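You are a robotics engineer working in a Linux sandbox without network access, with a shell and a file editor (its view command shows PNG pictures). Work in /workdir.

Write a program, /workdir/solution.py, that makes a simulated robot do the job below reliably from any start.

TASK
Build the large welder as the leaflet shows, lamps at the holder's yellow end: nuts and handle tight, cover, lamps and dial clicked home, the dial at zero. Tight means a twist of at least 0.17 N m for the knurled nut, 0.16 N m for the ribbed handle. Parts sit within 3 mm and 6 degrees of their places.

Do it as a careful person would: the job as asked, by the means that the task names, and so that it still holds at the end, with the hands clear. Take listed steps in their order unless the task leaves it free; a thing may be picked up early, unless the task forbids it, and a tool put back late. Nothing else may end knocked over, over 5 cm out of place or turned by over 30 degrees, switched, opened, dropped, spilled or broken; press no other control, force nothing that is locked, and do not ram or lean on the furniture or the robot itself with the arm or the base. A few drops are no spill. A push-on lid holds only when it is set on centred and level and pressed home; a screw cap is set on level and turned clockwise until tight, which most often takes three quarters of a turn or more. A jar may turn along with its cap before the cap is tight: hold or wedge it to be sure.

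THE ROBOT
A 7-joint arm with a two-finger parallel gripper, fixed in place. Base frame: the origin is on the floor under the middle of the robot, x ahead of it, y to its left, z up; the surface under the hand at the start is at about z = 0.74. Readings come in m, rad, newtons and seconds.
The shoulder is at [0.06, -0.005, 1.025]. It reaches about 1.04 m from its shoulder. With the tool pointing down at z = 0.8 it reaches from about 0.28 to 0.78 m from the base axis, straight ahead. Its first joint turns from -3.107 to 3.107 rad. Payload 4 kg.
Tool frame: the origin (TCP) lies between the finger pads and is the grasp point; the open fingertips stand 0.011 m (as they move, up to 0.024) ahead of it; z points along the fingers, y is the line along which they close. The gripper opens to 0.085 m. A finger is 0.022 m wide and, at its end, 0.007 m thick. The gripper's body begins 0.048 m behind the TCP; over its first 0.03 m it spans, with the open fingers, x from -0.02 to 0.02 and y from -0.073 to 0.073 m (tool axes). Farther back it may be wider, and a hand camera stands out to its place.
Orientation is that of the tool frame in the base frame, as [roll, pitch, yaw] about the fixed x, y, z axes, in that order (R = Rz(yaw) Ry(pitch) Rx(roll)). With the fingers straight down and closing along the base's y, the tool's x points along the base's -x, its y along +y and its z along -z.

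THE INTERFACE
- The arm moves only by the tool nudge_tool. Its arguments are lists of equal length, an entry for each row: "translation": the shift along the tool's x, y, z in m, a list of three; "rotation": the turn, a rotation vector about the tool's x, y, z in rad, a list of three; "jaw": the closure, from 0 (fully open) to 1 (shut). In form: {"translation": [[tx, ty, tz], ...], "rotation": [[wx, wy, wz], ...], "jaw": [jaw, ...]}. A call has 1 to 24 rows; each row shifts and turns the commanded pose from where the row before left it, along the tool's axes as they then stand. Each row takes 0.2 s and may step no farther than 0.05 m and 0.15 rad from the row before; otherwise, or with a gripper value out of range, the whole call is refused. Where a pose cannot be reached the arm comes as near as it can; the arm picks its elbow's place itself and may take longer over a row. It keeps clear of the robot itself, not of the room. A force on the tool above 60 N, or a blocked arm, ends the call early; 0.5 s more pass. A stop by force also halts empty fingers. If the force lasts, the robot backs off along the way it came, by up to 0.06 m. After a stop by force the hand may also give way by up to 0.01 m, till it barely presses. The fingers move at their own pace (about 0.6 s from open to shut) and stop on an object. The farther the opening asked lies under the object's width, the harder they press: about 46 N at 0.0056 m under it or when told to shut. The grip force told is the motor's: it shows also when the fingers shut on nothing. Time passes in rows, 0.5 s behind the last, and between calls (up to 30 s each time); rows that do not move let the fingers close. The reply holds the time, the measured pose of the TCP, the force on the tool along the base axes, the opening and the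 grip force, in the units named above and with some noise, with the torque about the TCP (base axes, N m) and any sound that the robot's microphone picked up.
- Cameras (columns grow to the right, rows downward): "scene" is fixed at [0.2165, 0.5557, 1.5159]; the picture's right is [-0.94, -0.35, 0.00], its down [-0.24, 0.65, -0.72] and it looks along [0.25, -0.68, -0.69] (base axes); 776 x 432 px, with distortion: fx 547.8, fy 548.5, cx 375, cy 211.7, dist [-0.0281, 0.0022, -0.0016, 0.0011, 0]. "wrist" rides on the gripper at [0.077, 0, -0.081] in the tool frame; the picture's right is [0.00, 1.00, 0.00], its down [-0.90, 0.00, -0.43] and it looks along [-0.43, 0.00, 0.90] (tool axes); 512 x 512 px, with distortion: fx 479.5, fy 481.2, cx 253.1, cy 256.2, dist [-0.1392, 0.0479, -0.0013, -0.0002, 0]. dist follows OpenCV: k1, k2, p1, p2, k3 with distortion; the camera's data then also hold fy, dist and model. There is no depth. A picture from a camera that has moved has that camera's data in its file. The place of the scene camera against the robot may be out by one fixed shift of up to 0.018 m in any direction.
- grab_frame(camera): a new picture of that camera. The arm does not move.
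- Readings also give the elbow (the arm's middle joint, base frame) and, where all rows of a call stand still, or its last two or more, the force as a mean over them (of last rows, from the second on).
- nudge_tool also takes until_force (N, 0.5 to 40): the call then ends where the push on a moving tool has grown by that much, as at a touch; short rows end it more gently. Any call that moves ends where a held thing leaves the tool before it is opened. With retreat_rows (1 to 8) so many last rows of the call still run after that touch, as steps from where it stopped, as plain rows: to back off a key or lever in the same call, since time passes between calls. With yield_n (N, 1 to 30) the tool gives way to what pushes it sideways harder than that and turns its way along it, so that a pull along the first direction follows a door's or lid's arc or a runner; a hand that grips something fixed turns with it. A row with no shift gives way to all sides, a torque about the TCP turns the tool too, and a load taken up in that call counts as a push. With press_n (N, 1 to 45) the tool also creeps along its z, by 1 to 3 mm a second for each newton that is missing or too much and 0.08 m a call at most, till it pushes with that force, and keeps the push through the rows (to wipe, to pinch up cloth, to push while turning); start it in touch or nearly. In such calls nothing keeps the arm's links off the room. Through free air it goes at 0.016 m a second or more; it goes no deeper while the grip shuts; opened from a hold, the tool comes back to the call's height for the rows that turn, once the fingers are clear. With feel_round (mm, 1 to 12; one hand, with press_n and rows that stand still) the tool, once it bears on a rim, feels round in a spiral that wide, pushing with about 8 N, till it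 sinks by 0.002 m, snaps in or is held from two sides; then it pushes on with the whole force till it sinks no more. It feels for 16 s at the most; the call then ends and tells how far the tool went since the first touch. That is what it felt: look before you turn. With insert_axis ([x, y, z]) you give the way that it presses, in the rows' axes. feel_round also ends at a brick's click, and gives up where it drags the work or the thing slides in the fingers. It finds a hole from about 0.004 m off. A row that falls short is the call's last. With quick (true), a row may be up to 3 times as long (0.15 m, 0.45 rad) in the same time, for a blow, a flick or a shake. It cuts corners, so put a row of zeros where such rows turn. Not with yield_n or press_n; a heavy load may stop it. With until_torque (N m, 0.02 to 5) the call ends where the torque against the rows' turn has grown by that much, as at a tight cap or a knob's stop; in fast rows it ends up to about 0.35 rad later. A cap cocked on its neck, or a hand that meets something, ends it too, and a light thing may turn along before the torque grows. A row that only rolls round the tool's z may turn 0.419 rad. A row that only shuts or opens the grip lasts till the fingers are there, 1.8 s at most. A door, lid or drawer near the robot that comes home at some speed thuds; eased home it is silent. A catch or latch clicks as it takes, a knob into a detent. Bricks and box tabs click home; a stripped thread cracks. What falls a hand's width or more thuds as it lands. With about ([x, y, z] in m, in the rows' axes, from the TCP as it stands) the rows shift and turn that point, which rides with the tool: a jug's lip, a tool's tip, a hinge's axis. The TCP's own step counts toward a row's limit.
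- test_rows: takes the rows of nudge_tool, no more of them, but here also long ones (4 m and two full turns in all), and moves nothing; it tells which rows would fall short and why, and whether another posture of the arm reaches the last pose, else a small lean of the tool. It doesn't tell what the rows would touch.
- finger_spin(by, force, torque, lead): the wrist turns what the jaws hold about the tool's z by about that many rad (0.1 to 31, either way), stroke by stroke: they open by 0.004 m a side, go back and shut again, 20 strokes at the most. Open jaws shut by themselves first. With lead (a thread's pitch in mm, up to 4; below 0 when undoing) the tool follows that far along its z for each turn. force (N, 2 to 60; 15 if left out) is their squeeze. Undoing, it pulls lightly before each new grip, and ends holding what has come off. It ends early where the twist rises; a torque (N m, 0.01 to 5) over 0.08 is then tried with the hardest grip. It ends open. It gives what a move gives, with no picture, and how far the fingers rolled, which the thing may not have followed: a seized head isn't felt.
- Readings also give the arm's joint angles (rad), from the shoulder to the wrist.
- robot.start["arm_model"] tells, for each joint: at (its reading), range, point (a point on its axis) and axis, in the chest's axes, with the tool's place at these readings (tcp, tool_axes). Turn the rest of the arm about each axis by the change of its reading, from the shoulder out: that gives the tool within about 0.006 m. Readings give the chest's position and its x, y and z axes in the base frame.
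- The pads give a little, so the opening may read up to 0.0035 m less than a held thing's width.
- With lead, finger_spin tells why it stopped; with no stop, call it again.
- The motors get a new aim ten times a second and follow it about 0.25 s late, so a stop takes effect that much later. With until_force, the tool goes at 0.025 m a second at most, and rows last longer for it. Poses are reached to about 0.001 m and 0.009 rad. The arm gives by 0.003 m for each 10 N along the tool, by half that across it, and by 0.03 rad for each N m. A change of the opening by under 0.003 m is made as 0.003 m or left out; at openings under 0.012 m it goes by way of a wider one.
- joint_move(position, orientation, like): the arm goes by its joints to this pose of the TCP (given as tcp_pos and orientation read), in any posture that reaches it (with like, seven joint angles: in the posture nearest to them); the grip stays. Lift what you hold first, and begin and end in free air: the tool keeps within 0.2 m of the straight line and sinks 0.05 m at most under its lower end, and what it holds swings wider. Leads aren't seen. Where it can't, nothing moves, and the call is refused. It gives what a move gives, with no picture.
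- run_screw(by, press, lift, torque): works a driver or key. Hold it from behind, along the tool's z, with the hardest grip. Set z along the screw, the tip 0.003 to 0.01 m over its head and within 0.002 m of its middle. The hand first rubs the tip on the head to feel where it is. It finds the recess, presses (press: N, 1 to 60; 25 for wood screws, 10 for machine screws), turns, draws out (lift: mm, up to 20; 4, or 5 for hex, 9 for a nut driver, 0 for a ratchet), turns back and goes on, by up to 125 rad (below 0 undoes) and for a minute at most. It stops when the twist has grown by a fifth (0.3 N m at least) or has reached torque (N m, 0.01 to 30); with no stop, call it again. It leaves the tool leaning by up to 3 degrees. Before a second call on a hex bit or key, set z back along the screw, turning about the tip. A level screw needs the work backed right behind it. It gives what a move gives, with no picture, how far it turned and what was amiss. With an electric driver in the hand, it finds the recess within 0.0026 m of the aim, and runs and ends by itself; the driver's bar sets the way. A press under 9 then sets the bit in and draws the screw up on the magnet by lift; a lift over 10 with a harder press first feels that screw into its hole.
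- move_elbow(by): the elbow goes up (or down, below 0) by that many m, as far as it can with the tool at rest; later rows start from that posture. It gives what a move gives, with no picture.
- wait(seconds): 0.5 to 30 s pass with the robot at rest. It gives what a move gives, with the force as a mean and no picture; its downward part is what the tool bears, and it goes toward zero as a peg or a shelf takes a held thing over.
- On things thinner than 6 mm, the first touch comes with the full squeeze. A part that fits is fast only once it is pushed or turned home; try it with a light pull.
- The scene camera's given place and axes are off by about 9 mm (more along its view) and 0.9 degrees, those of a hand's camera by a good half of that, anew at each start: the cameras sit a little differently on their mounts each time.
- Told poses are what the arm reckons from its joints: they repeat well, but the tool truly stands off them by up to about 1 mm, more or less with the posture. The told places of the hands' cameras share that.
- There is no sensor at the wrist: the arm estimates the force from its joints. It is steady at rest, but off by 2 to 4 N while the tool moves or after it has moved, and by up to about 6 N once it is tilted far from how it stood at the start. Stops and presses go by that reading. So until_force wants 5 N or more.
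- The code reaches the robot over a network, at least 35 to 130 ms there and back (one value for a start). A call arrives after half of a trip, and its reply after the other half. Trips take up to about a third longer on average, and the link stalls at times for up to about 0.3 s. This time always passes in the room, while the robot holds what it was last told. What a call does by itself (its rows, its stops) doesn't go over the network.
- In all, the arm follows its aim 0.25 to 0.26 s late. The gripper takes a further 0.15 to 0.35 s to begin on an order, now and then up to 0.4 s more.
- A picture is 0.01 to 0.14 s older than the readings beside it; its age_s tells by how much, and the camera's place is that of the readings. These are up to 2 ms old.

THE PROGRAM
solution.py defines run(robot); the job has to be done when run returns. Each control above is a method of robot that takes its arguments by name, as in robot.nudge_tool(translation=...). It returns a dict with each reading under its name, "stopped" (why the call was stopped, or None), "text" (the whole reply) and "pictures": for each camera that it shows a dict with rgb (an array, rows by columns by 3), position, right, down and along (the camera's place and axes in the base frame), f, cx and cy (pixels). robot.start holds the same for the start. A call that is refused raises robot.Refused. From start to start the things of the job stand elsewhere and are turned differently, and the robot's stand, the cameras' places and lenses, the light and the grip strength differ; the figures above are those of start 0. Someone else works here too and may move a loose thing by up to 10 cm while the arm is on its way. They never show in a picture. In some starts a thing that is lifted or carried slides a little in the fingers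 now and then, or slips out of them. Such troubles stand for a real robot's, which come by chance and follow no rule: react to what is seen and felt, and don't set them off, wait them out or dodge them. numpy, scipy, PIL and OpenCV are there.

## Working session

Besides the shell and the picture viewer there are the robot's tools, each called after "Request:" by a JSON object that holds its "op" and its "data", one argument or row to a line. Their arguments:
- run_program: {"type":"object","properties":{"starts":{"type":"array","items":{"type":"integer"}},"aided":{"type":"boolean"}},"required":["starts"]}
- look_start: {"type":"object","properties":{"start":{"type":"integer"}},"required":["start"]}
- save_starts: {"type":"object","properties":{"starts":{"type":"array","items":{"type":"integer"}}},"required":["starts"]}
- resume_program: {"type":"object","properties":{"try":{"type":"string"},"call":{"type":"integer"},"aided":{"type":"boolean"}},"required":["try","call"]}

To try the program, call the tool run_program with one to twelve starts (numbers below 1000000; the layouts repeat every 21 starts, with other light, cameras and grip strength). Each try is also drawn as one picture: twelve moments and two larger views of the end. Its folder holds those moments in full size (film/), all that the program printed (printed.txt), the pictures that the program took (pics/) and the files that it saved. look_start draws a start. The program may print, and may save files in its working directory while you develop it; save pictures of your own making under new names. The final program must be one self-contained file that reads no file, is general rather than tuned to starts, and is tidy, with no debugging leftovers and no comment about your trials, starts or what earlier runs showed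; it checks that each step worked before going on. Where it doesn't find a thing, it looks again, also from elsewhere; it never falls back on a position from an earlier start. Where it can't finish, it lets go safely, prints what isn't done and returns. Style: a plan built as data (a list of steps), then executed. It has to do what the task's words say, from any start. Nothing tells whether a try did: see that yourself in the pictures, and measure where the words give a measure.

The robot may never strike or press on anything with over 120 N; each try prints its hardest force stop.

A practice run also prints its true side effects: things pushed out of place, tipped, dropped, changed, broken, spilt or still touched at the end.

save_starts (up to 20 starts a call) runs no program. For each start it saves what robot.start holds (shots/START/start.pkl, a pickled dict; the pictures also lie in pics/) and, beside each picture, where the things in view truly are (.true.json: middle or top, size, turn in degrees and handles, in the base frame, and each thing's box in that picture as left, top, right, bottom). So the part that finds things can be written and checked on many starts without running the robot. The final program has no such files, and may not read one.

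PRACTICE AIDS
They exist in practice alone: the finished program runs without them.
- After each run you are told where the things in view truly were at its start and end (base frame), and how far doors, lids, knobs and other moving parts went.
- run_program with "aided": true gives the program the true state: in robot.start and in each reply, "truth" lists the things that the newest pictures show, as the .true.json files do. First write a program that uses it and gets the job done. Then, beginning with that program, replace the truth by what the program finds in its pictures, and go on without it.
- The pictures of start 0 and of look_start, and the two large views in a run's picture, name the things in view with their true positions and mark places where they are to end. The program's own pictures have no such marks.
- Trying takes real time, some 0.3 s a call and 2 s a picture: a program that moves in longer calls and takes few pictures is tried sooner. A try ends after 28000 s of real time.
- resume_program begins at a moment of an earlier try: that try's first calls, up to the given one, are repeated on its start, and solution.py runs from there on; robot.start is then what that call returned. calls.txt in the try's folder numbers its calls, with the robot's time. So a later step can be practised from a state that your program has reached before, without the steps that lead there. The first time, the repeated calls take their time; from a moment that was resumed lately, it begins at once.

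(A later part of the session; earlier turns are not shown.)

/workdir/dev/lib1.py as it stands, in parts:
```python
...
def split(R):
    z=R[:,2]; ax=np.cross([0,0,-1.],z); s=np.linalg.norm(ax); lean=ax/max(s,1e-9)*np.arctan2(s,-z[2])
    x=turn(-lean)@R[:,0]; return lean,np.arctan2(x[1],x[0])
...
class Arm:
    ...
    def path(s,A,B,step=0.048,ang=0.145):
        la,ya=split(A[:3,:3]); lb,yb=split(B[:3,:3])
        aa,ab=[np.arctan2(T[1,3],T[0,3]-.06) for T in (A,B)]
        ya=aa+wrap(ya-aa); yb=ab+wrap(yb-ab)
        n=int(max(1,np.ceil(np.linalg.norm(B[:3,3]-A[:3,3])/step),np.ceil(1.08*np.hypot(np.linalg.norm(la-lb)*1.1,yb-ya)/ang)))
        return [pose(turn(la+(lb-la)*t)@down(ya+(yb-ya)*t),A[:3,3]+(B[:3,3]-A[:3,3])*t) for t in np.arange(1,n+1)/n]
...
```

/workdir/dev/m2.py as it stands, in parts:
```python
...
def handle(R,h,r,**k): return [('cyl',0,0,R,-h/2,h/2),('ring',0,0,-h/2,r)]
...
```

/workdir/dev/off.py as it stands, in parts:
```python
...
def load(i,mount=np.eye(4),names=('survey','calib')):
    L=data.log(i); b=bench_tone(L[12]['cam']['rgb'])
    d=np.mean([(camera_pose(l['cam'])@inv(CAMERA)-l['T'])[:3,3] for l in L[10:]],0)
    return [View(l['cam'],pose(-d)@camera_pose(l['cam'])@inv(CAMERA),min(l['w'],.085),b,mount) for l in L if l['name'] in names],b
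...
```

Request:
{"op": "run_program", "data": {
  "starts": [4200,4217,4202,4203,4205,4206,4210,4213,4214,4219]
}}

```text
start 4200: the program ran to its end; ended at 1803 s after 760 calls; force stops 0; side effects: none; picture: runs/031_start4200/film.png
truly, at the start (base frame, m): large heating plate middle [0.661, 0.096, 0.805], turned -91.0 degrees; cartridge heater middle [0.793, 0.116, 0.772], turned 81.0 degrees; cartridge heater middle [0.514, 0.049, 0.772], turned -26.0 degrees; temperature probe middle [0.663, 0.188, 0.764], turned 51.0 degrees; ceramic spacer middle [0.476, 0.096, 0.752], turned 14.0 degrees; short spacer middle [0.522, 0.139, 0.747], turned 10.0 degrees; ceramic spacer middle [0.635, 0.261, 0.752], turned 41.0 degrees; short spacer middle [0.504, -0.002, 0.747], turned -7.0 degrees; heat shield middle [0.58, 0.118, 0.747], turned -97.0 degrees; mounting flange middle [0.44, -0.151, 0.747], turned 150.0 degrees; long-spindle thermostat middle [0.528, -0.046, 0.759], turned 88.0 degrees; finned cooler middle [0.681, -0.11, 0.748], turned -125.0 degrees; knurled nut middle [0.379, -0.398, 0.746], turned 5.0 degrees; knurled nut middle [0.605, -0.497, 0.746], turned -157.0 degrees; large welder cover middle [0.635, -0.304, 0.76], turned -60.0 degrees; red panel lamp middle [0.762, 0.023, 0.748], turned -90.0 degrees
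truly, at the end (base frame, m): large heating plate middle [0.6, -0.091, 0.813], turned -89.0 degrees; ceramic spacer middle [0.6, -0.146, 0.83], turned -60.0 degrees; heat shield middle [0.6, -0.09, 0.836], turned -89.0 degrees; mounting flange middle [0.6, -0.09, 0.865], turned -89.0 degrees; large welder cover middle [0.6, -0.09, 0.886], turned -89.0 degrees; red panel lamp middle [0.613, -0.031, 0.896], turned 41.0 degrees; white panel lamp middle [0.585, -0.031, 0.896], turned -79.0 degrees; heat dial middle [0.6, -0.063, 0.902], turned -88.0 degrees; ribbed handle middle [0.601, -0.114, 0.941], turned 149.0 degrees

start 4217: the program ran to its end; ended at 1684 s after 714 calls; force stops 0; side effects: none; picture: runs/031_start4217/film.png
truly, at the start (base frame, m): large heating plate middle [0.665, -0.002, 0.805], turned -89.0 degrees; cartridge heater middle [0.67, 0.129, 0.772], turned -159.0 degrees; cartridge heater middle [0.817, 0.099, 0.772], turned -44.0 degrees; temperature probe middle [0.472, 0.011, 0.764], turned -73.0 degrees; ceramic spacer middle [0.522, -0.061, 0.752], turned -41.0 degrees; short spacer middle [0.761, -0.15, 0.747], turned -45.0 degrees; ceramic spacer middle [0.573, 0.04, 0.752], turned 131.0 degrees; short spacer middle [0.729, 0.174, 0.747], turned -81.0 degrees; heat shield middle [0.478, -0.232, 0.747], turned -88.0 degrees; mounting flange middle [0.467, -0.476, 0.747], turned -75.0 degrees; long-spindle thermostat middle [0.369, -0.288, 0.759], turned 130.0 degrees; finned cooler middle [0.712, -0.214, 0.748], turned 78.0 degrees; knurled nut middle [0.584, -0.472, 0.746], turned -18.0 degrees; knurled nut middle [0.591, -0.556, 0.746], turned -4.0 degrees; large welder cover middle [0.722, -0.343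, 0.76], turned -117.0 degrees; red panel lamp middle [0.725, -0.038, 0.766], turned -90.0 degrees
truly, at the end (base frame, m): large heating plate middle [0.599, -0.19, 0.813], turned -90.0 degrees; ceramic spacer middle [0.599, -0.246, 0.83], turned -99.0 degrees; heat shield middle [0.6, -0.19, 0.836], turned -90.0 degrees; mounting flange middle [0.599, -0.19, 0.865], turned -90.0 degrees; large welder cover middle [0.599, -0.19, 0.886], turned -90.0 degrees; red panel lamp middle [0.613, -0.131, 0.896], turned -75.0 degrees; white panel lamp middle [0.585, -0.131, 0.896], turned -41.0 degrees; heat dial middle [0.599, -0.163, 0.902], turned -89.0 degrees; ribbed handle middle [0.599, -0.214, 0.941], turned 171.0 degrees
Trying again: the dial isn't in its place.

start 4202: the program ran to its end; ended at 1686 s after 737 calls; force stops 0; side effects: none; picture: runs/031_start4202/film.png
truly, at the start (base frame, m): large heating plate middle [0.652, 0.112, 0.805], turned -97.0 degrees; cartridge heater middle [0.439, 0.001, 0.772], turned -133.0 degrees; cartridge heater middle [0.56, 0.283, 0.772], turned 108.0 degrees; temperature probe middle [0.761, -0.171, 0.764], turned 70.0 degrees; ceramic spacer middle [0.666, -0.076, 0.752], turned -6.0 degrees; short spacer middle [0.586, 0.06, 0.747], turned -109.0 degrees; ceramic spacer middle [0.41, 0.052, 0.752], turned -142.0 degrees; short spacer middle [0.865, 0.223, 0.747], turned -90.0 degrees; heat shield middle [0.524, 0.028, 0.747], turned -99.0 degrees; mounting flange middle [0.469, -0.323, 0.747], turned -145.0 degrees; long-spindle thermostat middle [0.349, -0.415, 0.759], turned 134.0 degrees; finned cooler middle [0.747, -0.472, 0.748], turned -65.0 degrees; knurled nut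 middle [0.512, -0.505, 0.746], turned 40.0 degrees; knurled nut middle [0.583, -0.529, 0.746], turned 20.0 degrees; large welder cover middle [0.669, -0.312, 0.76], turned -104.0 degrees; red panel lamp middle [0.725, 0.012, 0.766], turned -90.0 degrees
truly, at the end (base frame, m): large heating plate middle [0.6, -0.14, 0.813], turned -90.0 degrees; ceramic spacer middle [0.6, -0.084, 0.83], turned 157.0 degrees; heat shield middle [0.6, -0.14, 0.836], turned -89.0 degrees; mounting flange middle [0.601, -0.14, 0.865], turned -90.0 degrees; large welder cover middle [0.601, -0.14, 0.886], turned -90.0 degrees; red panel lamp middle [0.614, -0.08, 0.896], turned -75.0 degrees; white panel lamp middle [0.586, -0.081, 0.896], turned -81.0 degrees; heat dial middle [0.601, -0.113, 0.902], turned -90.0 degrees; ribbed handle middle [0.601, -0.164, 0.941], turned -139.0 degrees
Trying again: the ceramic spacer has moved.
Trying again: the handle slipped out of the fingers.

start 4203: the program ran to its end; ended at 1780 s after 737 calls; force stops 0; side effects: none; picture: runs/031_start4203/film.png
truly, at the start (base frame, m): large heating plate middle [0.585, 0.025, 0.805], turned -90.0 degrees; cartridge heater middle [0.465, -0.164, 0.772], turned 46.0 degrees; cartridge heater middle [0.449, 0.268, 0.772], turned 16.0 degrees; temperature probe middle [0.355, -0.045, 0.764], turned -162.0 degrees; ceramic spacer middle [0.745, 0.006, 0.752], turned -49.0 degrees; short spacer middle [0.574, 0.18, 0.747], turned -78.0 degrees; ceramic spacer middle [0.52, -0.049, 0.752], turned 161.0 degrees; short spacer middle [0.365, -0.184, 0.747], turned -130.0 degrees; heat shield middle [0.465, 0.054, 0.747], turned 158.0 degrees; mounting flange middle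 [0.465, -0.374, 0.747], turned -158.0 degrees; long-spindle thermostat middle [0.615, -0.472, 0.759], turned 35.0 degrees; finned cooler middle [0.46, -0.238, 0.748], turned -170.0 degrees; knurled nut middle [0.442, -0.457, 0.746], turned -81.0 degrees; knurled nut middle [0.66, -0.542, 0.746], turned -84.0 degrees; large welder cover middle [0.692, -0.351, 0.76], turned -71.0 degrees; red panel lamp middle [0.753, -0.039, 0.748], turned -42.0 degrees
truly, at the end (base frame, m): large heating plate middle [0.55, -0.191, 0.813], turned -90.0 degrees; ceramic spacer middle [0.55, -0.247, 0.83], turned -34.0 degrees; heat shield middle [0.55, -0.19, 0.836], turned 90.0 degrees; mounting flange middle [0.55, -0.191, 0.865], turned -90.0 degrees; large welder cover middle [0.55, -0.191, 0.886], turned -90.0 degrees; red panel lamp middle [0.564, -0.132, 0.896], turned 52.0 degrees; white panel lamp middle [0.536, -0.132, 0.896], turned 61.0 degrees; heat dial middle [0.55, -0.164, 0.902], turned -90.0 degrees; ribbed handle middle [0.55, -0.215, 0.941], turned -163.0 degrees
Trying again: the cooler isn't gripped as planned.

start 4205: the program ran to its end; ended at 1832 s after 750 calls; force stops 0; side effects: none; picture: runs/031_start4205/film.png
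truly, at the start (base frame, m): large heating plate middle [0.511, 0.002, 0.805], turned -96.0 degrees; cartridge heater middle [0.629, -0.28, 0.772], turned 68.0 degrees; cartridge heater middle [0.71, -0.06, 0.772], turned 60.0 degrees; temperature probe middle [0.519, -0.253, 0.77], turned 84.0 degrees; ceramic spacer middle [0.756, 0.188, 0.752], turned 15.0 degrees; short spacer middle [0.797, 0.03, 0.747], turned 140.0 degrees; ceramic spacer middle [0.656, 0.17, 0.752], turned -38.0 degrees; short spacer middle [0.681, -0.221, 0.747], turned -55.0 degrees; heat shield middle [0.407, 0.09, 0.747], turned -50.0 degrees; mounting flange middle [0.614, -0.674, 0.747], turned -15.0 degrees; long-spindle thermostat middle [0.523, -0.361, 0.759], turned -173.0 degrees; finned cooler middle [0.437, -0.119, 0.748], turned -126.0 degrees; knurled nut middle [0.362, -0.378, 0.746], turned -132.0 degrees; knurled nut middle [0.501, -0.509, 0.746], turned 147.0 degrees; large welder cover middle [0.657, -0.396, 0.76], turned 178.0 degrees; red panel lamp middle [0.711, -0.007, 0.748], turned 49.0 degrees
truly, at the end (base frame, m): large heating plate middle [0.55, -0.19, 0.813], turned -89.0 degrees; ceramic spacer middle [0.549, -0.134, 0.83], turned -60.0 degrees; heat shield middle [0.55, -0.189, 0.836], turned -90.0 degrees; mounting flange middle [0.551, -0.19, 0.865], turned -89.0 degrees; large welder cover middle [0.551, -0.19, 0.886], turned -89.0 degrees; red panel lamp middle [0.564, -0.13, 0.896], turned -26.0 degrees; white panel lamp middle [0.536, -0.131, 0.896], turned -70.0 degrees; heat dial middle [0.55, -0.163, 0.902], turned -88.0 degrees; ribbed handle middle [0.551, -0.214, 0.941], turned 137.0 degrees
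Trying again: the cartridge heater slipped out of the fingers.

start 4206: the program ran to its end; ended at 1978 s after 828 calls; force stops 0; side effects: none; picture: runs/031_start4206/film.png
truly, at the start (base frame, m): large heating plate middle [0.534, 0.123, 0.805], turned -114.0 degrees; cartridge heater middle [0.649, 0.243, 0.772], turned -178.0 degrees; cartridge heater middle [0.62, -0.189, 0.772], turned 103.0 degrees; temperature probe middle [0.48, -0.145, 0.764], turned 33.0 degrees; ceramic spacer middle [0.584, 0.268, 0.752], turned 38.0 degrees; short spacer middle [0.623, -0.123, 0.747], turned 18.0 degrees; ceramic spacer middle [0.557, 0.005, 0.752], turned -1.0 degrees; short spacer middle [0.612, 0.031, 0.747], turned -136.0 degrees; heat shield middle [0.366, 0.139, 0.747], turned 123.0 degrees; mounting flange middle [0.402, -0.582, 0.747], turned -128.0 degrees; long-spindle thermostat middle [0.683, -0.172, 0.759], turned 118.0 degrees; finned cooler middle [0.481, -0.265, 0.748], turned -132.0 degrees; knurled nut middle [0.443, -0.383, 0.746], turned 54.0 degrees; knurled nut middle [0.376, -0.357, 0.746], turned 168.0 degrees; large welder cover middle [0.61, -0.389, 0.76], turned -51.0 degrees; red panel lamp middle [0.733, 0.062, 0.748], turned 148.0 degrees
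truly, at the end (base frame, m): large heating plate middle [0.55, -0.141, 0.813], turned 91.0 degrees; ceramic spacer middle [0.549, -0.084, 0.83], turned -36.0 degrees; heat shield middle [0.55, -0.141, 0.836], turned 90.0 degrees; mounting flange middle [0.551, -0.141, 0.865], turned -89.0 degrees; large welder cover middle [0.551, -0.141, 0.886], turned -89.0 degrees; red panel lamp middle [0.564, -0.082, 0.896], turned 67.0 degrees; white panel lamp middle [0.536, -0.082, 0.896], turned -81.0 degrees; heat dial middle [0.55, -0.114, 0.902], turned -89.0 degrees; ribbed handle middle [0.551, -0.165, 0.941], turned 168.0 degrees
Trying again: the cover slipped out of the fingers.
Trying again: there is no place to look from.
Trying again: the dial isn't in its place.

start 4210: the program ran to its end; ended at 2013 s after 847 calls; force stops 0; side effects: none; picture: runs/031_start4210/film.png
truly, at the start (base frame, m): large heating plate middle [0.581, 0.064, 0.805], turned -91.0 degrees; cartridge heater middle [0.636, -0.089, 0.772], turned -35.0 degrees; cartridge heater middle [0.578, 0.248, 0.772], turned 63.0 degrees; temperature probe middle [0.449, 0.163, 0.764], turned 100.0 degrees; ceramic spacer middle [0.674, 0.218, 0.752], turned 150.0 degrees; ceramic spacer middle [0.735, 0.224, 0.752], turned -90.0 degrees; short spacer middle [0.793, 0.144, 0.747], turned -25.0 degrees; heat shield middle [0.468, 0.055, 0.747], turned -42.0 degrees; mounting flange middle [0.391, -0.294, 0.747], turned 56.0 degrees; long-spindle thermostat middle [0.425, -0.166, 0.759], turned -63.0 degrees; finned cooler middle [0.866, -0.475, 0.748], turned 54.0 degrees; knurled nut middle [0.486, -0.54, 0.746], turned 161.0 degrees; knurled nut middle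 [0.519, -0.319, 0.746], turned 78.0 degrees; large welder cover middle [0.63, -0.283, 0.76], turned -125.0 degrees; red panel lamp middle [0.648, 0.003, 0.748], turned -98.0 degrees; white panel lamp middle [0.714, -0.019, 0.748], turned 175.0 degrees
truly, at the end (base frame, m): large heating plate middle [0.55, -0.139, 0.813], turned -89.0 degrees; ceramic spacer middle [0.55, -0.084, 0.83], turned -165.0 degrees; heat shield middle [0.551, -0.14, 0.836], turned -90.0 degrees; mounting flange middle [0.55, -0.14, 0.865], turned -90.0 degrees; large welder cover middle [0.55, -0.14, 0.886], turned -89.0 degrees; red panel lamp middle [0.563, -0.081, 0.896], turned 23.0 degrees; white panel lamp middle [0.535, -0.081, 0.896], turned -116.0 degrees; heat dial middle [0.55, -0.113, 0.902], turned -87.0 degrees; ribbed handle middle [0.55, -0.164, 0.941], turned -151.0 degrees
Trying again: the mounting flange slipped out of the fingers.
Trying again: the mounting flange slipped out of the fingers.
Trying again: the cooler slipped out of the fingers.
Trying again: the handle doesn't go in.

start 4213: the program ran to its end; ended at 1721 s after 738 calls; force stops 0; side effects: none; picture: runs/031_start4213/film.png
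truly, at the start (base frame, m): large heating plate middle [0.578, 0.137, 0.805], turned -80.0 degrees; cartridge heater middle [0.498, 0.258, 0.772], turned -141.0 degrees; cartridge heater middle [0.702, -0.107, 0.772], turned 159.0 degrees; temperature probe middle [0.485, 0.2, 0.764], turned 172.0 degrees; ceramic spacer middle [0.461, 0.037, 0.752], turned 70.0 degrees; short spacer middle [0.522, 0.202, 0.747], turned 174.0 degrees; ceramic spacer middle [0.646, 0.159, 0.752], turned -80.0 degrees; short spacer middle [0.645, -0.1, 0.747], turned 141.0 degrees; heat shield middle [0.408, -0.074, 0.747], turned -70.0 degrees; mounting flange middle [0.491, -0.547, 0.747], turned 164.0 degrees; long-spindle thermostat middle [0.645, -0.487, 0.759], turned -58.0 degrees; finned cooler middle [0.402, -0.236, 0.748], turned 132.0 degrees; knurled nut middle [0.407, -0.382, 0.746], turned -2.0 degrees; knurled nut middle [0.514, -0.349, 0.746], turned 147.0 degrees; large welder cover middle [0.62, -0.222, 0.76], turned -93.0 degrees; red panel lamp middle [0.633, 0.071, 0.748], turned -72.0 degrees
truly, at the end (base frame, m): large heating plate middle [0.55, -0.09, 0.813], turned -89.0 degrees; ceramic spacer middle [0.551, -0.145, 0.83], turned -48.0 degrees; heat shield middle [0.551, -0.09, 0.836], turned -90.0 degrees; mounting flange middle [0.55, -0.09, 0.865], turned -89.0 degrees; large welder cover middle [0.55, -0.09, 0.886], turned -89.0 degrees; red panel lamp middle [0.564, -0.031, 0.896], turned 53.0 degrees; white panel lamp middle [0.536, -0.031, 0.896], turned -81.0 degrees; heat dial middle [0.55, -0.063, 0.902], turned -89.0 degrees; ribbed handle middle [0.55, -0.114, 0.941], turned -77.0 degrees
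Trying again: the handle doesn't go in.

start 4214: the program ran to its end; ended at 1847 s after 794 calls; force stops 0; side effects: none; picture: runs/031_start4214/film.png
truly, at the start (base frame, m): large heating plate middle [0.578, 0.087, 0.805], turned -85.0 degrees; cartridge heater middle [0.364, 0.213, 0.772], turned 36.0 degrees; cartridge heater middle [0.778, 0.1, 0.772], turned -79.0 degrees; temperature probe middle [0.682, 0.268, 0.764], turned 55.0 degrees; ceramic spacer middle [0.635, 0.213, 0.752], turned -81.0 degrees; short spacer middle [0.455, 0.119, 0.747], turned -94.0 degrees; ceramic spacer middle [0.427, 0.254, 0.752], turned -7.0 degrees; short spacer middle [0.523, 0.193, 0.747], turned -168.0 degrees; heat shield middle [0.432, -0.02, 0.747], turned -124.0 degrees; mounting flange middle [0.447, -0.277, 0.747], turned -48.0 degrees; long-spindle thermostat middle [0.461, -0.123, 0.759], turned 7.0 degrees; finned cooler middle [0.338, -0.451, 0.748], turned 89.0 degrees; knurled nut middle [0.544, -0.575, 0.746], turned 119.0 degrees; knurled nut middle [0.41, -0.477, 0.746], turned 21.0 degrees; large welder cover middle [0.664, -0.34, 0.76], turned 98.0 degrees; red panel lamp middle [0.637, 0.028, 0.748], turned -93.0 degrees
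truly, at the end (base frame, m): large heating plate middle [0.55, -0.141, 0.813], turned -90.0 degrees; ceramic spacer middle [0.549, -0.196, 0.83], turned -156.0 degrees; heat shield middle [0.55, -0.141, 0.836], turned 90.0 degrees; mounting flange middle [0.549, -0.14, 0.865], turned -90.0 degrees; large welder cover middle [0.549, -0.14, 0.886], turned -90.0 degrees; white panel lamp middle [0.535, -0.082, 0.896], turned -80.0 degrees; heat dial middle [0.549, -0.113, 0.902], turned -91.0 degrees; ribbed handle middle [0.55, -0.164, 0.941], turned -77.0 degrees
Trying again: the cooler slipped out of the fingers.
Trying again: the cover slipped out of the fingers.
Trying again: the handle doesn't go in.

start 4219: the program ran to its end; ended at 1693 s after 712 calls; force stops 0; side effects: none; picture: runs/031_start4219/film.png
truly, at the start (base frame, m): large heating plate middle [0.617, 0.1, 0.805], turned -114.0 degrees; cartridge heater middle [0.703, 0.252, 0.772], turned -71.0 degrees; cartridge heater middle [0.68, -0.146, 0.772], turned -93.0 degrees; temperature probe middle [0.501, -0.113, 0.764], turned 141.0 degrees; ceramic spacer middle [0.781, 0.111, 0.752], turned 89.0 degrees; short spacer middle [0.507, 0.015, 0.747], turned -138.0 degrees; ceramic spacer middle [0.535, 0.076, 0.752], turned -156.0 degrees; short spacer middle [0.76, 0.304, 0.747], turned -64.0 degrees; heat shield middle [0.373, 0.021, 0.747], turned -84.0 degrees; mounting flange middle [0.439, -0.192, 0.747], turned -90.0 degrees; long-spindle thermostat middle [0.744, -0.148, 0.759], turned 143.0 degrees; finned cooler middle [0.75, -0.306, 0.748], turned 29.0 degrees; knurled nut middle [0.454, -0.438, 0.746], turned -76.0 degrees; knurled nut middle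 [0.423, -0.51, 0.746], turned -34.0 degrees; large welder cover middle [0.56, -0.311, 0.76], turned 64.0 degrees; red panel lamp middle [0.756, -0.008, 0.748], turned -167.0 degrees
truly, at the end (base frame, m): large heating plate middle [0.6, -0.091, 0.813], turned -89.0 degrees; ceramic spacer middle [0.601, -0.147, 0.83], turned 29.0 degrees; heat shield middle [0.601, -0.09, 0.836], turned -90.0 degrees; mounting flange middle [0.601, -0.091, 0.865], turned -89.0 degrees; large welder cover middle [0.601, -0.091, 0.886], turned -89.0 degrees; red panel lamp middle [0.614, -0.032, 0.896], turned 76.0 degrees; white panel lamp middle [0.586, -0.032, 0.896], turned -73.0 degrees; heat dial middle [0.6, -0.064, 0.902], turned -89.0 degrees; ribbed handle middle [0.601, -0.115, 0.941], turned 166.0 degrees
Trying again: the mounting flange has moved.
Trying again: the dial isn't in its place.
```

```bash
cd /workdir; cmp solution.py solution_031.py && cmp solution.py runs/031_start4214/solution.py && echo same; python3 - <<'E'
import cv2,glob,os,numpy as np
ims=[]
for s in (4200,4217,4202,4203,4205,4206,4210,4213,4214,4219):
    fs=sorted(glob.glob(f'runs/031_start{s}/pics/*_wrist.png'),key=lambda f:int(os.path.basename(f).split('_')[0]))
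    im=cv2.resize(cv2.imread(fs[-1]),(384,384),interpolation=cv2.INTER_AREA); cv2.putText(im,str(s),(4,20),0,.7,(0,255,255),2); ims.append(im)
cv2.imwrite('view/ends.png',np.vstack([np.hstack(ims[:5]),np.hstack(ims[5:])]))
E
for s in 4210 4213 4214; do echo $s; tail -75 runs/031_start$s/calls.txt | awk '{printf "%s:%s:%s ", $1,$2,substr($4,1,4)}'; echo; done; cat dev/sheet2.py
```

```text
same
4210
773:1782.9:nudg 774:1784.1:nudg 775:1785.1:nudg 776:1785.2:grab 777:1786.7:nudg 778:1786.8:grab 779:1788.1:nudg 780:1789.1:nudg 781:1790.6:nudg 782:1792.1:nudg 783:1809.3:nudg 784:1810.7:nudg 785:1811.6:nudg 786:1812.8:nudg 787:1812.9:grab 788:1814.4:nudg 789:1814.5:grab 790:1815.8:nudg 791:1816.8:nudg 792:1818.3:nudg 793:1819.7:nudg 794:1836.9:nudg 795:1838.3:nudg 796:1839.2:nudg 797:1841.8:nudg 798:1845.0:nudg 799:1845.0:grab 800:1846.3:nudg 801:1847.8:nudg 802:1849.3:nudg 803:1850.7:nudg 804:1852.7:nudg 805:1853.6:nudg 806:1855.7:nudg 807:1855.8:grab 808:1858.1:nudg 809:1858.2:grab 810:1860.9:nudg 811:1861.0:grab 812:1862.2:nudg 813:1864.4:nudg 814:1866.0:nudg 815:1866.0:grab 816:1867.9:nudg 817:1870.9:nudg 818:1871.0:grab 819:1872.7:nudg 820:1872.8:grab 821:1874.3:nudg 822:1876.8:nudg 823:1878.4:nudg 824:1885.4:fing 825:1890.1:nudg 826:1898.8:fing 827:1903.6:nudg 828:1912.6:fing 829:1917.3:nudg 830:1926.3:fing 831:1931.1:nudg 832:1939.8:fing 833:1944.5:nudg 834:1953.5:fing 835:1958.3:nudg 836:1967.0:fing 837:1971.7:nudg 838:1987.8:fing 839:1990.0:nudg 840:2002.4:fing 841:2003.6:nudg 842:2005.6:nudg 843:2008.2:nudg 844:2008.3:grab 845:2010.5:nudg 846:2010.5:grab 847:2013.4:nudg 
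4213
664:1490.3:nudg 665:1490.4:grab 666:1492.1:nudg 667:1492.2:grab 668:1493.7:nudg 669:1494.6:nudg 670:1496.0:nudg 671:1497.4:nudg 672:1514.6:nudg 673:1515.9:nudg 674:1516.9:nudg 675:1518.0:nudg 676:1518.1:grab 677:1519.8:nudg 678:1519.9:grab 679:1521.4:nudg 680:1522.5:nudg 681:1523.9:nudg 682:1525.3:nudg 683:1542.5:nudg 684:1543.8:nudg 685:1544.8:nudg 686:1547.3:nudg 687:1548.3:nudg 688:1551.4:nudg 689:1552.4:nudg 690:1552.5:grab 691:1553.7:nudg 692:1555.1:nudg 693:1556.6:nudg 694:1558.0:nudg 695:1559.9:nudg 696:1560.8:nudg 697:1562.9:nudg 698:1563.0:grab 699:1565.2:nudg 700:1565.2:grab 701:1567.6:nudg 702:1567.7:grab 703:1568.9:nudg 704:1571.1:nudg 705:1572.9:nudg 706:1573.0:grab 707:1574.8:nudg 708:1577.8:nudg 709:1577.8:grab 710:1579.6:nudg 711:1579.6:grab 712:1581.1:nudg 713:1583.6:nudg 714:1585.2:nudg 715:1592.2:fing 716:1596.9:nudg 717:1605.6:fing 718:1610.3:nudg 719:1619.3:fing 720:1624.0:nudg 721:1633.0:fing 722:1637.8:nudg 723:1646.7:fing 724:1651.5:nudg 725:1660.4:fing 726:1665.2:nudg 727:1674.1:fing 728:1678.9:nudg 729:1695.1:fing 730:1697.5:nudg 731:1710.2:fing 732:1711.4:nudg 733:1713.3:nudg 734:1716.1:nudg 735:1716.2:grab 736:1718.3:nudg 737:1718.4:grab 738:1721.3:nudg 
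4214
720:1615.2:nudg 721:1616.2:nudg 722:1617.8:nudg 723:1619.3:nudg 724:1620.9:nudg 725:1638.1:nudg 726:1639.2:nudg 727:1640.2:nudg 728:1641.3:nudg 729:1642.2:nudg 730:1642.3:grab 731:1644.0:nudg 732:1644.9:nudg 733:1644.9:grab 734:1646.4:nudg 735:1647.4:nudg 736:1648.9:nudg 737:1650.3:nudg 738:1667.5:nudg 739:1668.6:nudg 740:1669.6:nudg 741:1672.1:nudg 742:1673.8:nudg 743:1676.9:nudg 744:1677.8:nudg 745:1677.9:grab 746:1679.3:nudg 747:1681.0:nudg 748:1683.3:nudg 749:1685.2:nudg 750:1686.2:nudg 751:1688.7:nudg 752:1689.6:nudg 753:1689.7:grab 754:1691.9:nudg 755:1692.9:nudg 756:1692.9:grab 757:1696.8:nudg 758:1696.8:grab 759:1697.8:nudg 760:1700.0:nudg 761:1702.0:nudg 762:1702.0:grab 763:1703.9:nudg 764:1706.8:nudg 765:1706.9:grab 766:1708.6:nudg 767:1708.6:grab 768:1709.9:nudg 769:1712.1:nudg 770:1713.7:nudg 771:1720.7:fing 772:1725.4:nudg 773:1734.1:fing 774:1738.8:nudg 775:1747.5:fing 776:1752.2:nudg 777:1760.8:fing 778:1765.6:nudg 779:1774.2:fing 780:1779.0:nudg 781:1788.2:fing 782:1793.0:nudg 783:1801.9:fing 784:1806.6:nudg 785:1822.4:fing 786:1824.6:nudg 787:1836.4:fing 788:1837.7:nudg 789:1839.7:nudg 790:1842.2:nudg 791:1842.3:grab 792:1844.4:nudg 793:1844.5:grab 794:1847.4:nudg 
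import sys,glob,os,json
from PIL import Image, ImageDraw
run=sys.argv[1]; lo,hi=int(sys.argv[2]),int(sys.argv[3]); size=int(sys.argv[4]) if len(sys.argv)>4 else 320
fs=[f for f in sorted(glob.glob(f'/workdir/runs/{run}/pics/*_wrist.png')) if lo<=int(os.path.basename(f).split('_')[0])<=hi]
cols=max(1,1280//size); rows=(len(fs)+cols-1)//cols
im=Image.new('RGB',(cols*size,rows*size))
for i,f in enumerate(fs):
    t=Image.open(f).convert('RGB').resize((size,size)); j=json.load(open(f[:-4]+'.json'))
    d=ImageDraw.Draw(t); d.text((3,3),os.path.basename(f)[:4]+' '+str([round(v*1000) for v in j['position']]),fill=(255,255,0))
    im.paste(t,(i%cols*size,i//cols*size))
im.save(sys.argv[5] if len(sys.argv)>5 else '/workdir/view/a.png')
```

View /workdir/view/ends.png

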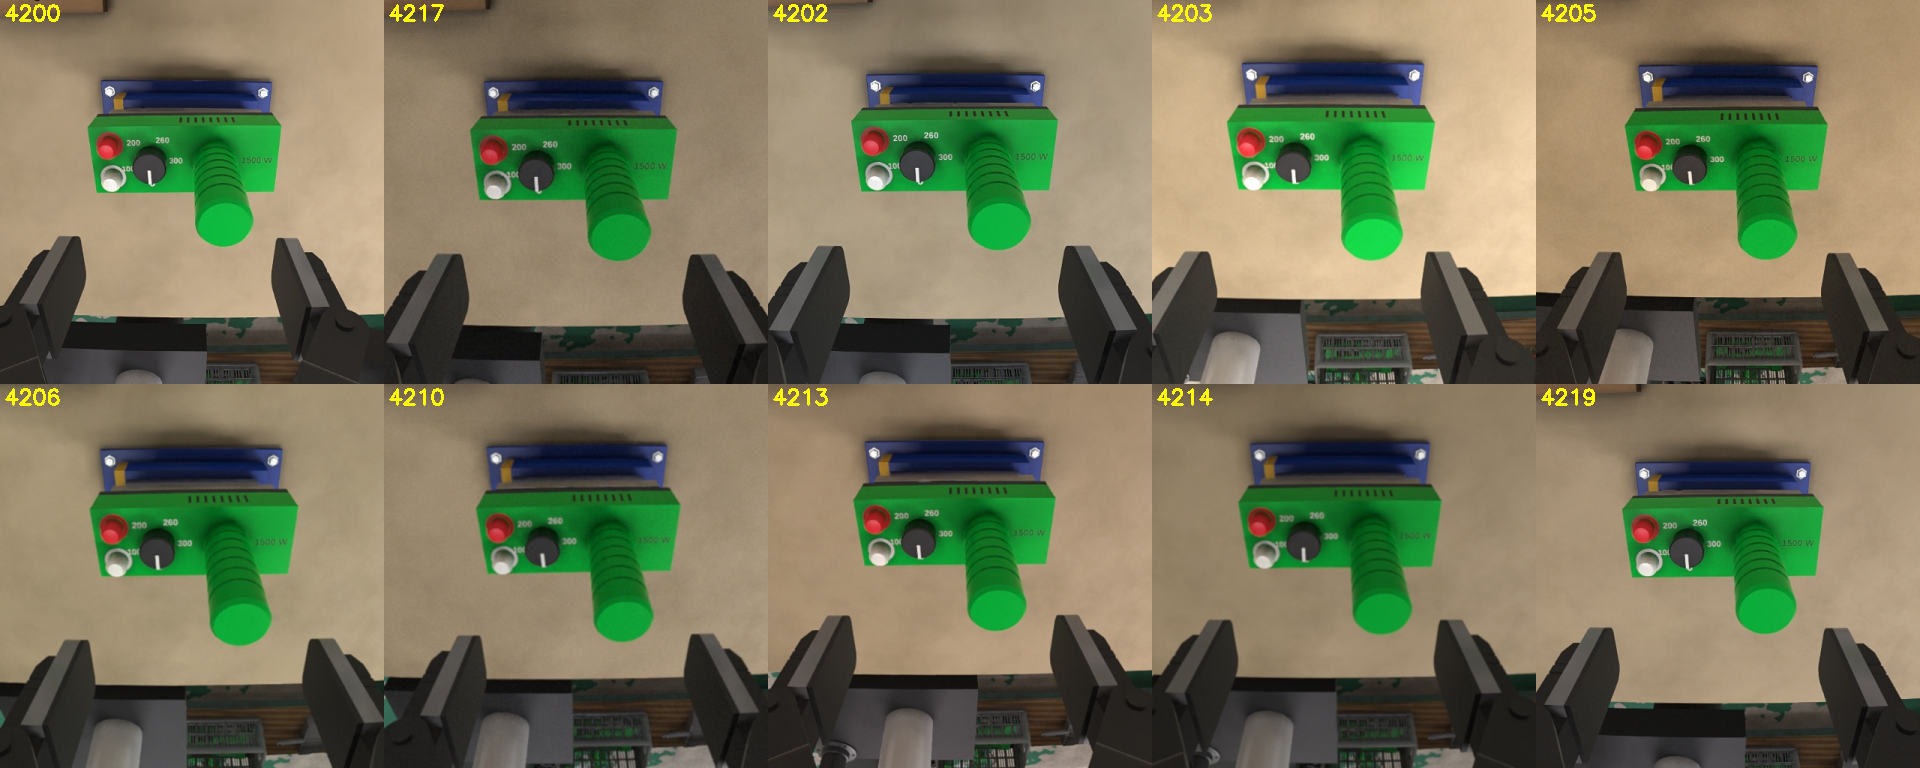

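View /workdir/runs/031_start4214/film.png

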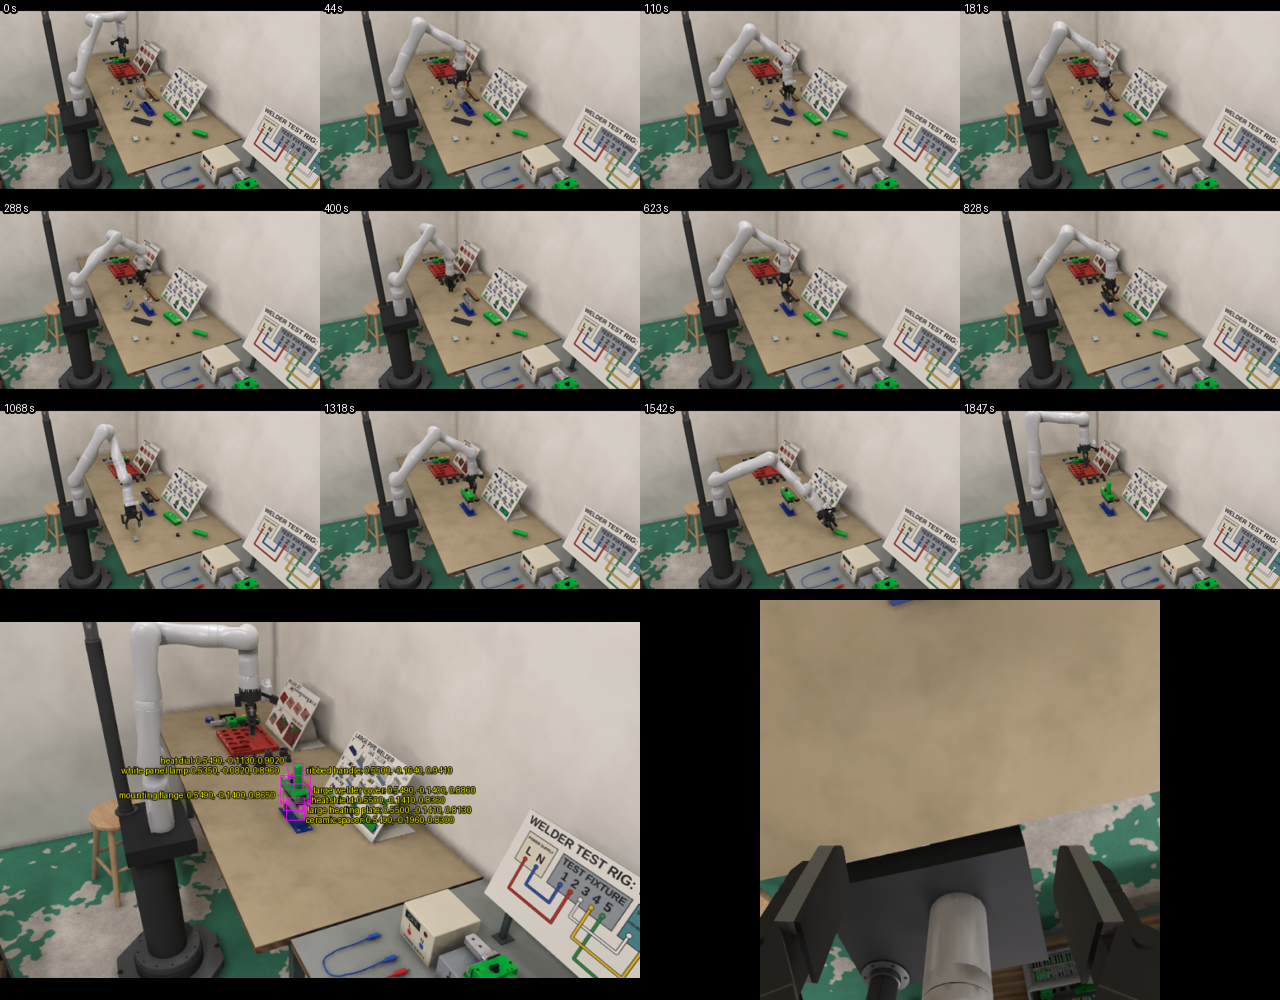

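```bash
cd /workdir && export OMP_NUM_THREADS=1 && python3 - <<'E'
import cv2,glob,os,json,numpy as np
rows=[]
for s in (4210,4213,4214):
    fs=sorted(glob.glob(f'runs/031_start{s}/pics/*_wrist.png'),key=lambda f:int(os.path.basename(f).split('_')[0]))
    ims=[]
    for f in [fs[k] for k in (-20,-18,-17,-16,-15,-14,-11,-10,-7,-6,-5,-3)]:
        im=cv2.resize(cv2.imread(f),(300,300),interpolation=cv2.INTER_AREA); p=json.load(open(f[:-3]+'json'))['position']
        cv2.putText(im,'%d %s %s'%(s,os.path.basename(f)[:3],[round(v*1000) for v in p]),(3,14),0,.45,(0,255,255),1); ims.append(im)
    rows+=[np.hstack(ims[:6]),np.hstack(ims[6:])]
cv2.imwrite('view/handle.png',np.vstack(rows))
E
```

```text
(no output)
```

View /workdir/view/handle.png

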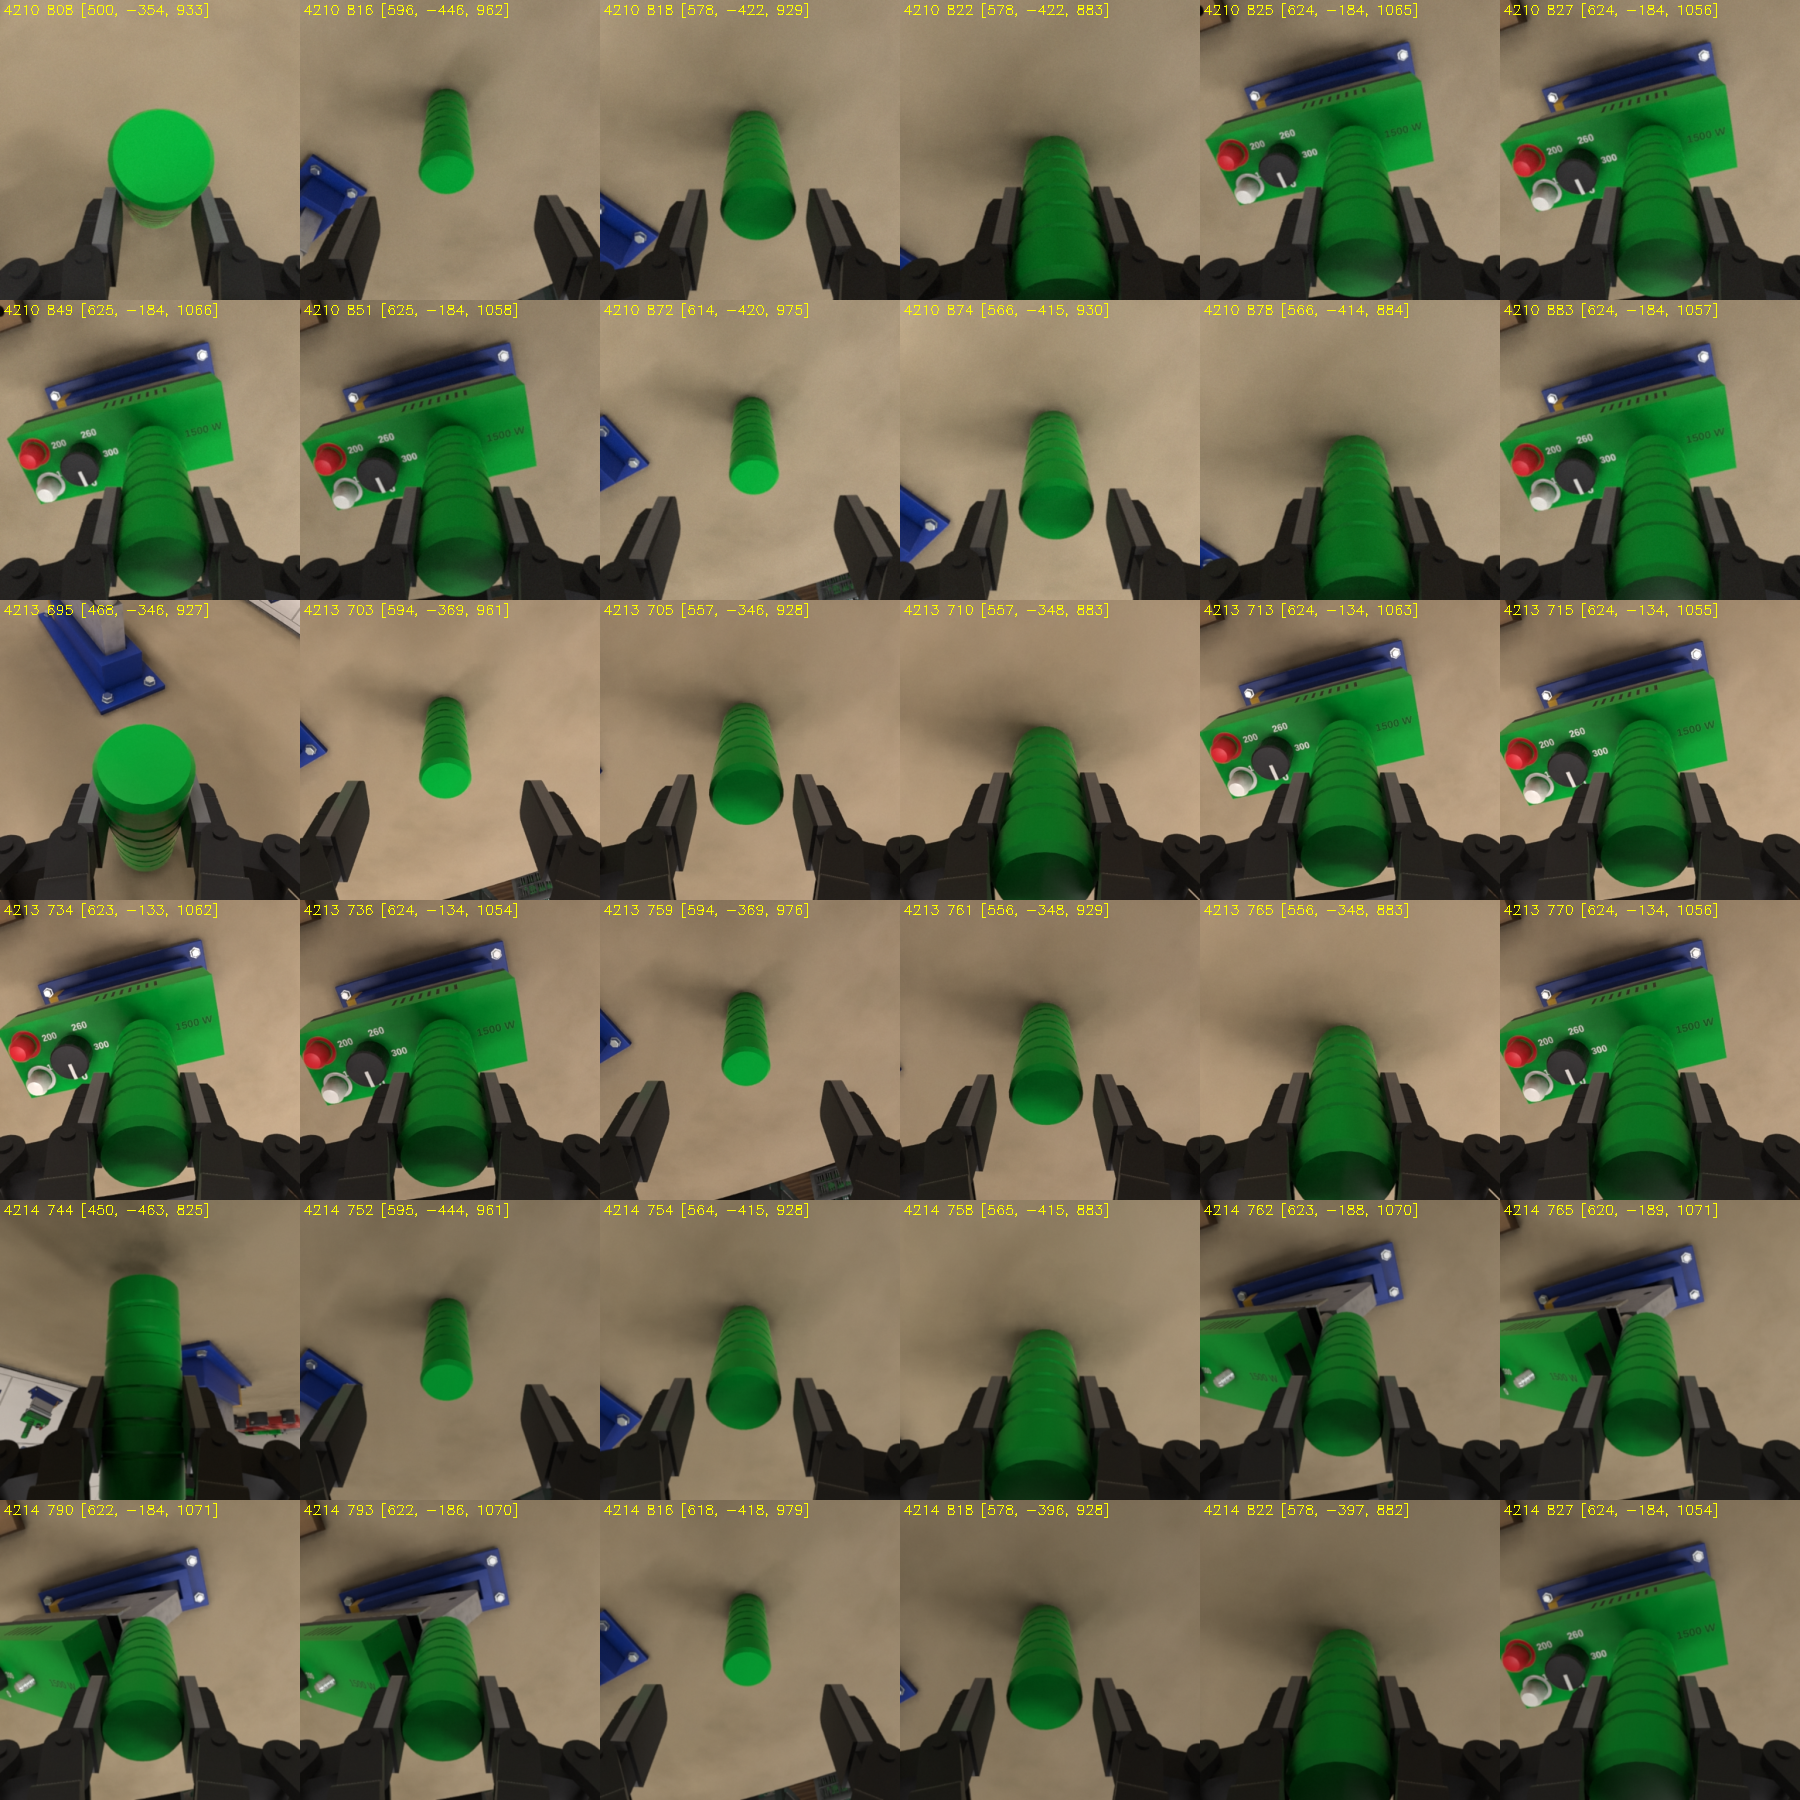

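```bash
cd /workdir && python3 - <<'E'
import cv2,glob,os,numpy as np
d='runs/031_start4214/pics/'
fs=sorted(glob.glob(d+'*_wrist.png'),key=lambda f:int(os.path.basename(f).split('_')[0]))
ims=[]
for f in (d+'758_wrist.png',d+'762_wrist.png',d+'793_wrist.png',d+'827_wrist.png',fs[-2],fs[-1]):
    im=cv2.imread(f); cv2.putText(im,os.path.basename(f)[:3],(4,20),0,.7,(0,255,255),2); ims.append(im)
cv2.imwrite('view/tip.png',np.vstack([np.hstack(ims[:3]),np.hstack(ims[3:])]))
E
cat runs/031_start*/printed.txt | sort | uniq -c; grep -l slipped runs/031_start*/printed.txt | wc -l; cmp solution.py solution_031.py && echo "solution.py is the tried file"; grep -nE "#DEV|open\(|pickle|truth" solution.py; grep -n "^import\|^from" solution.py
```

```text
      1 Trying again: the cartridge heater slipped out of the fingers.
      1 Trying again: the ceramic spacer has moved.
      1 Trying again: the cooler isn't gripped as planned.
      2 Trying again: the cooler slipped out of the fingers.
      2 Trying again: the cover slipped out of the fingers.
      3 Trying again: the dial isn't in its place.
      3 Trying again: the handle doesn't go in.
      1 Trying again: the handle slipped out of the fingers.
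      1 Trying again: the mounting flange has moved.
      2 Trying again: the mounting flange slipped out of the fingers.
      1 Trying again: there is no place to look from.
5
solution.py is the tried file
7:import itertools
8:import re
9:from dataclasses import dataclass
10:from functools import cached_property, lru_cache, partial
12:import cv2
13:import numpy as np
14:from scipy.optimize import least_squares
15:from scipy.spatial.transform import Rotation
```

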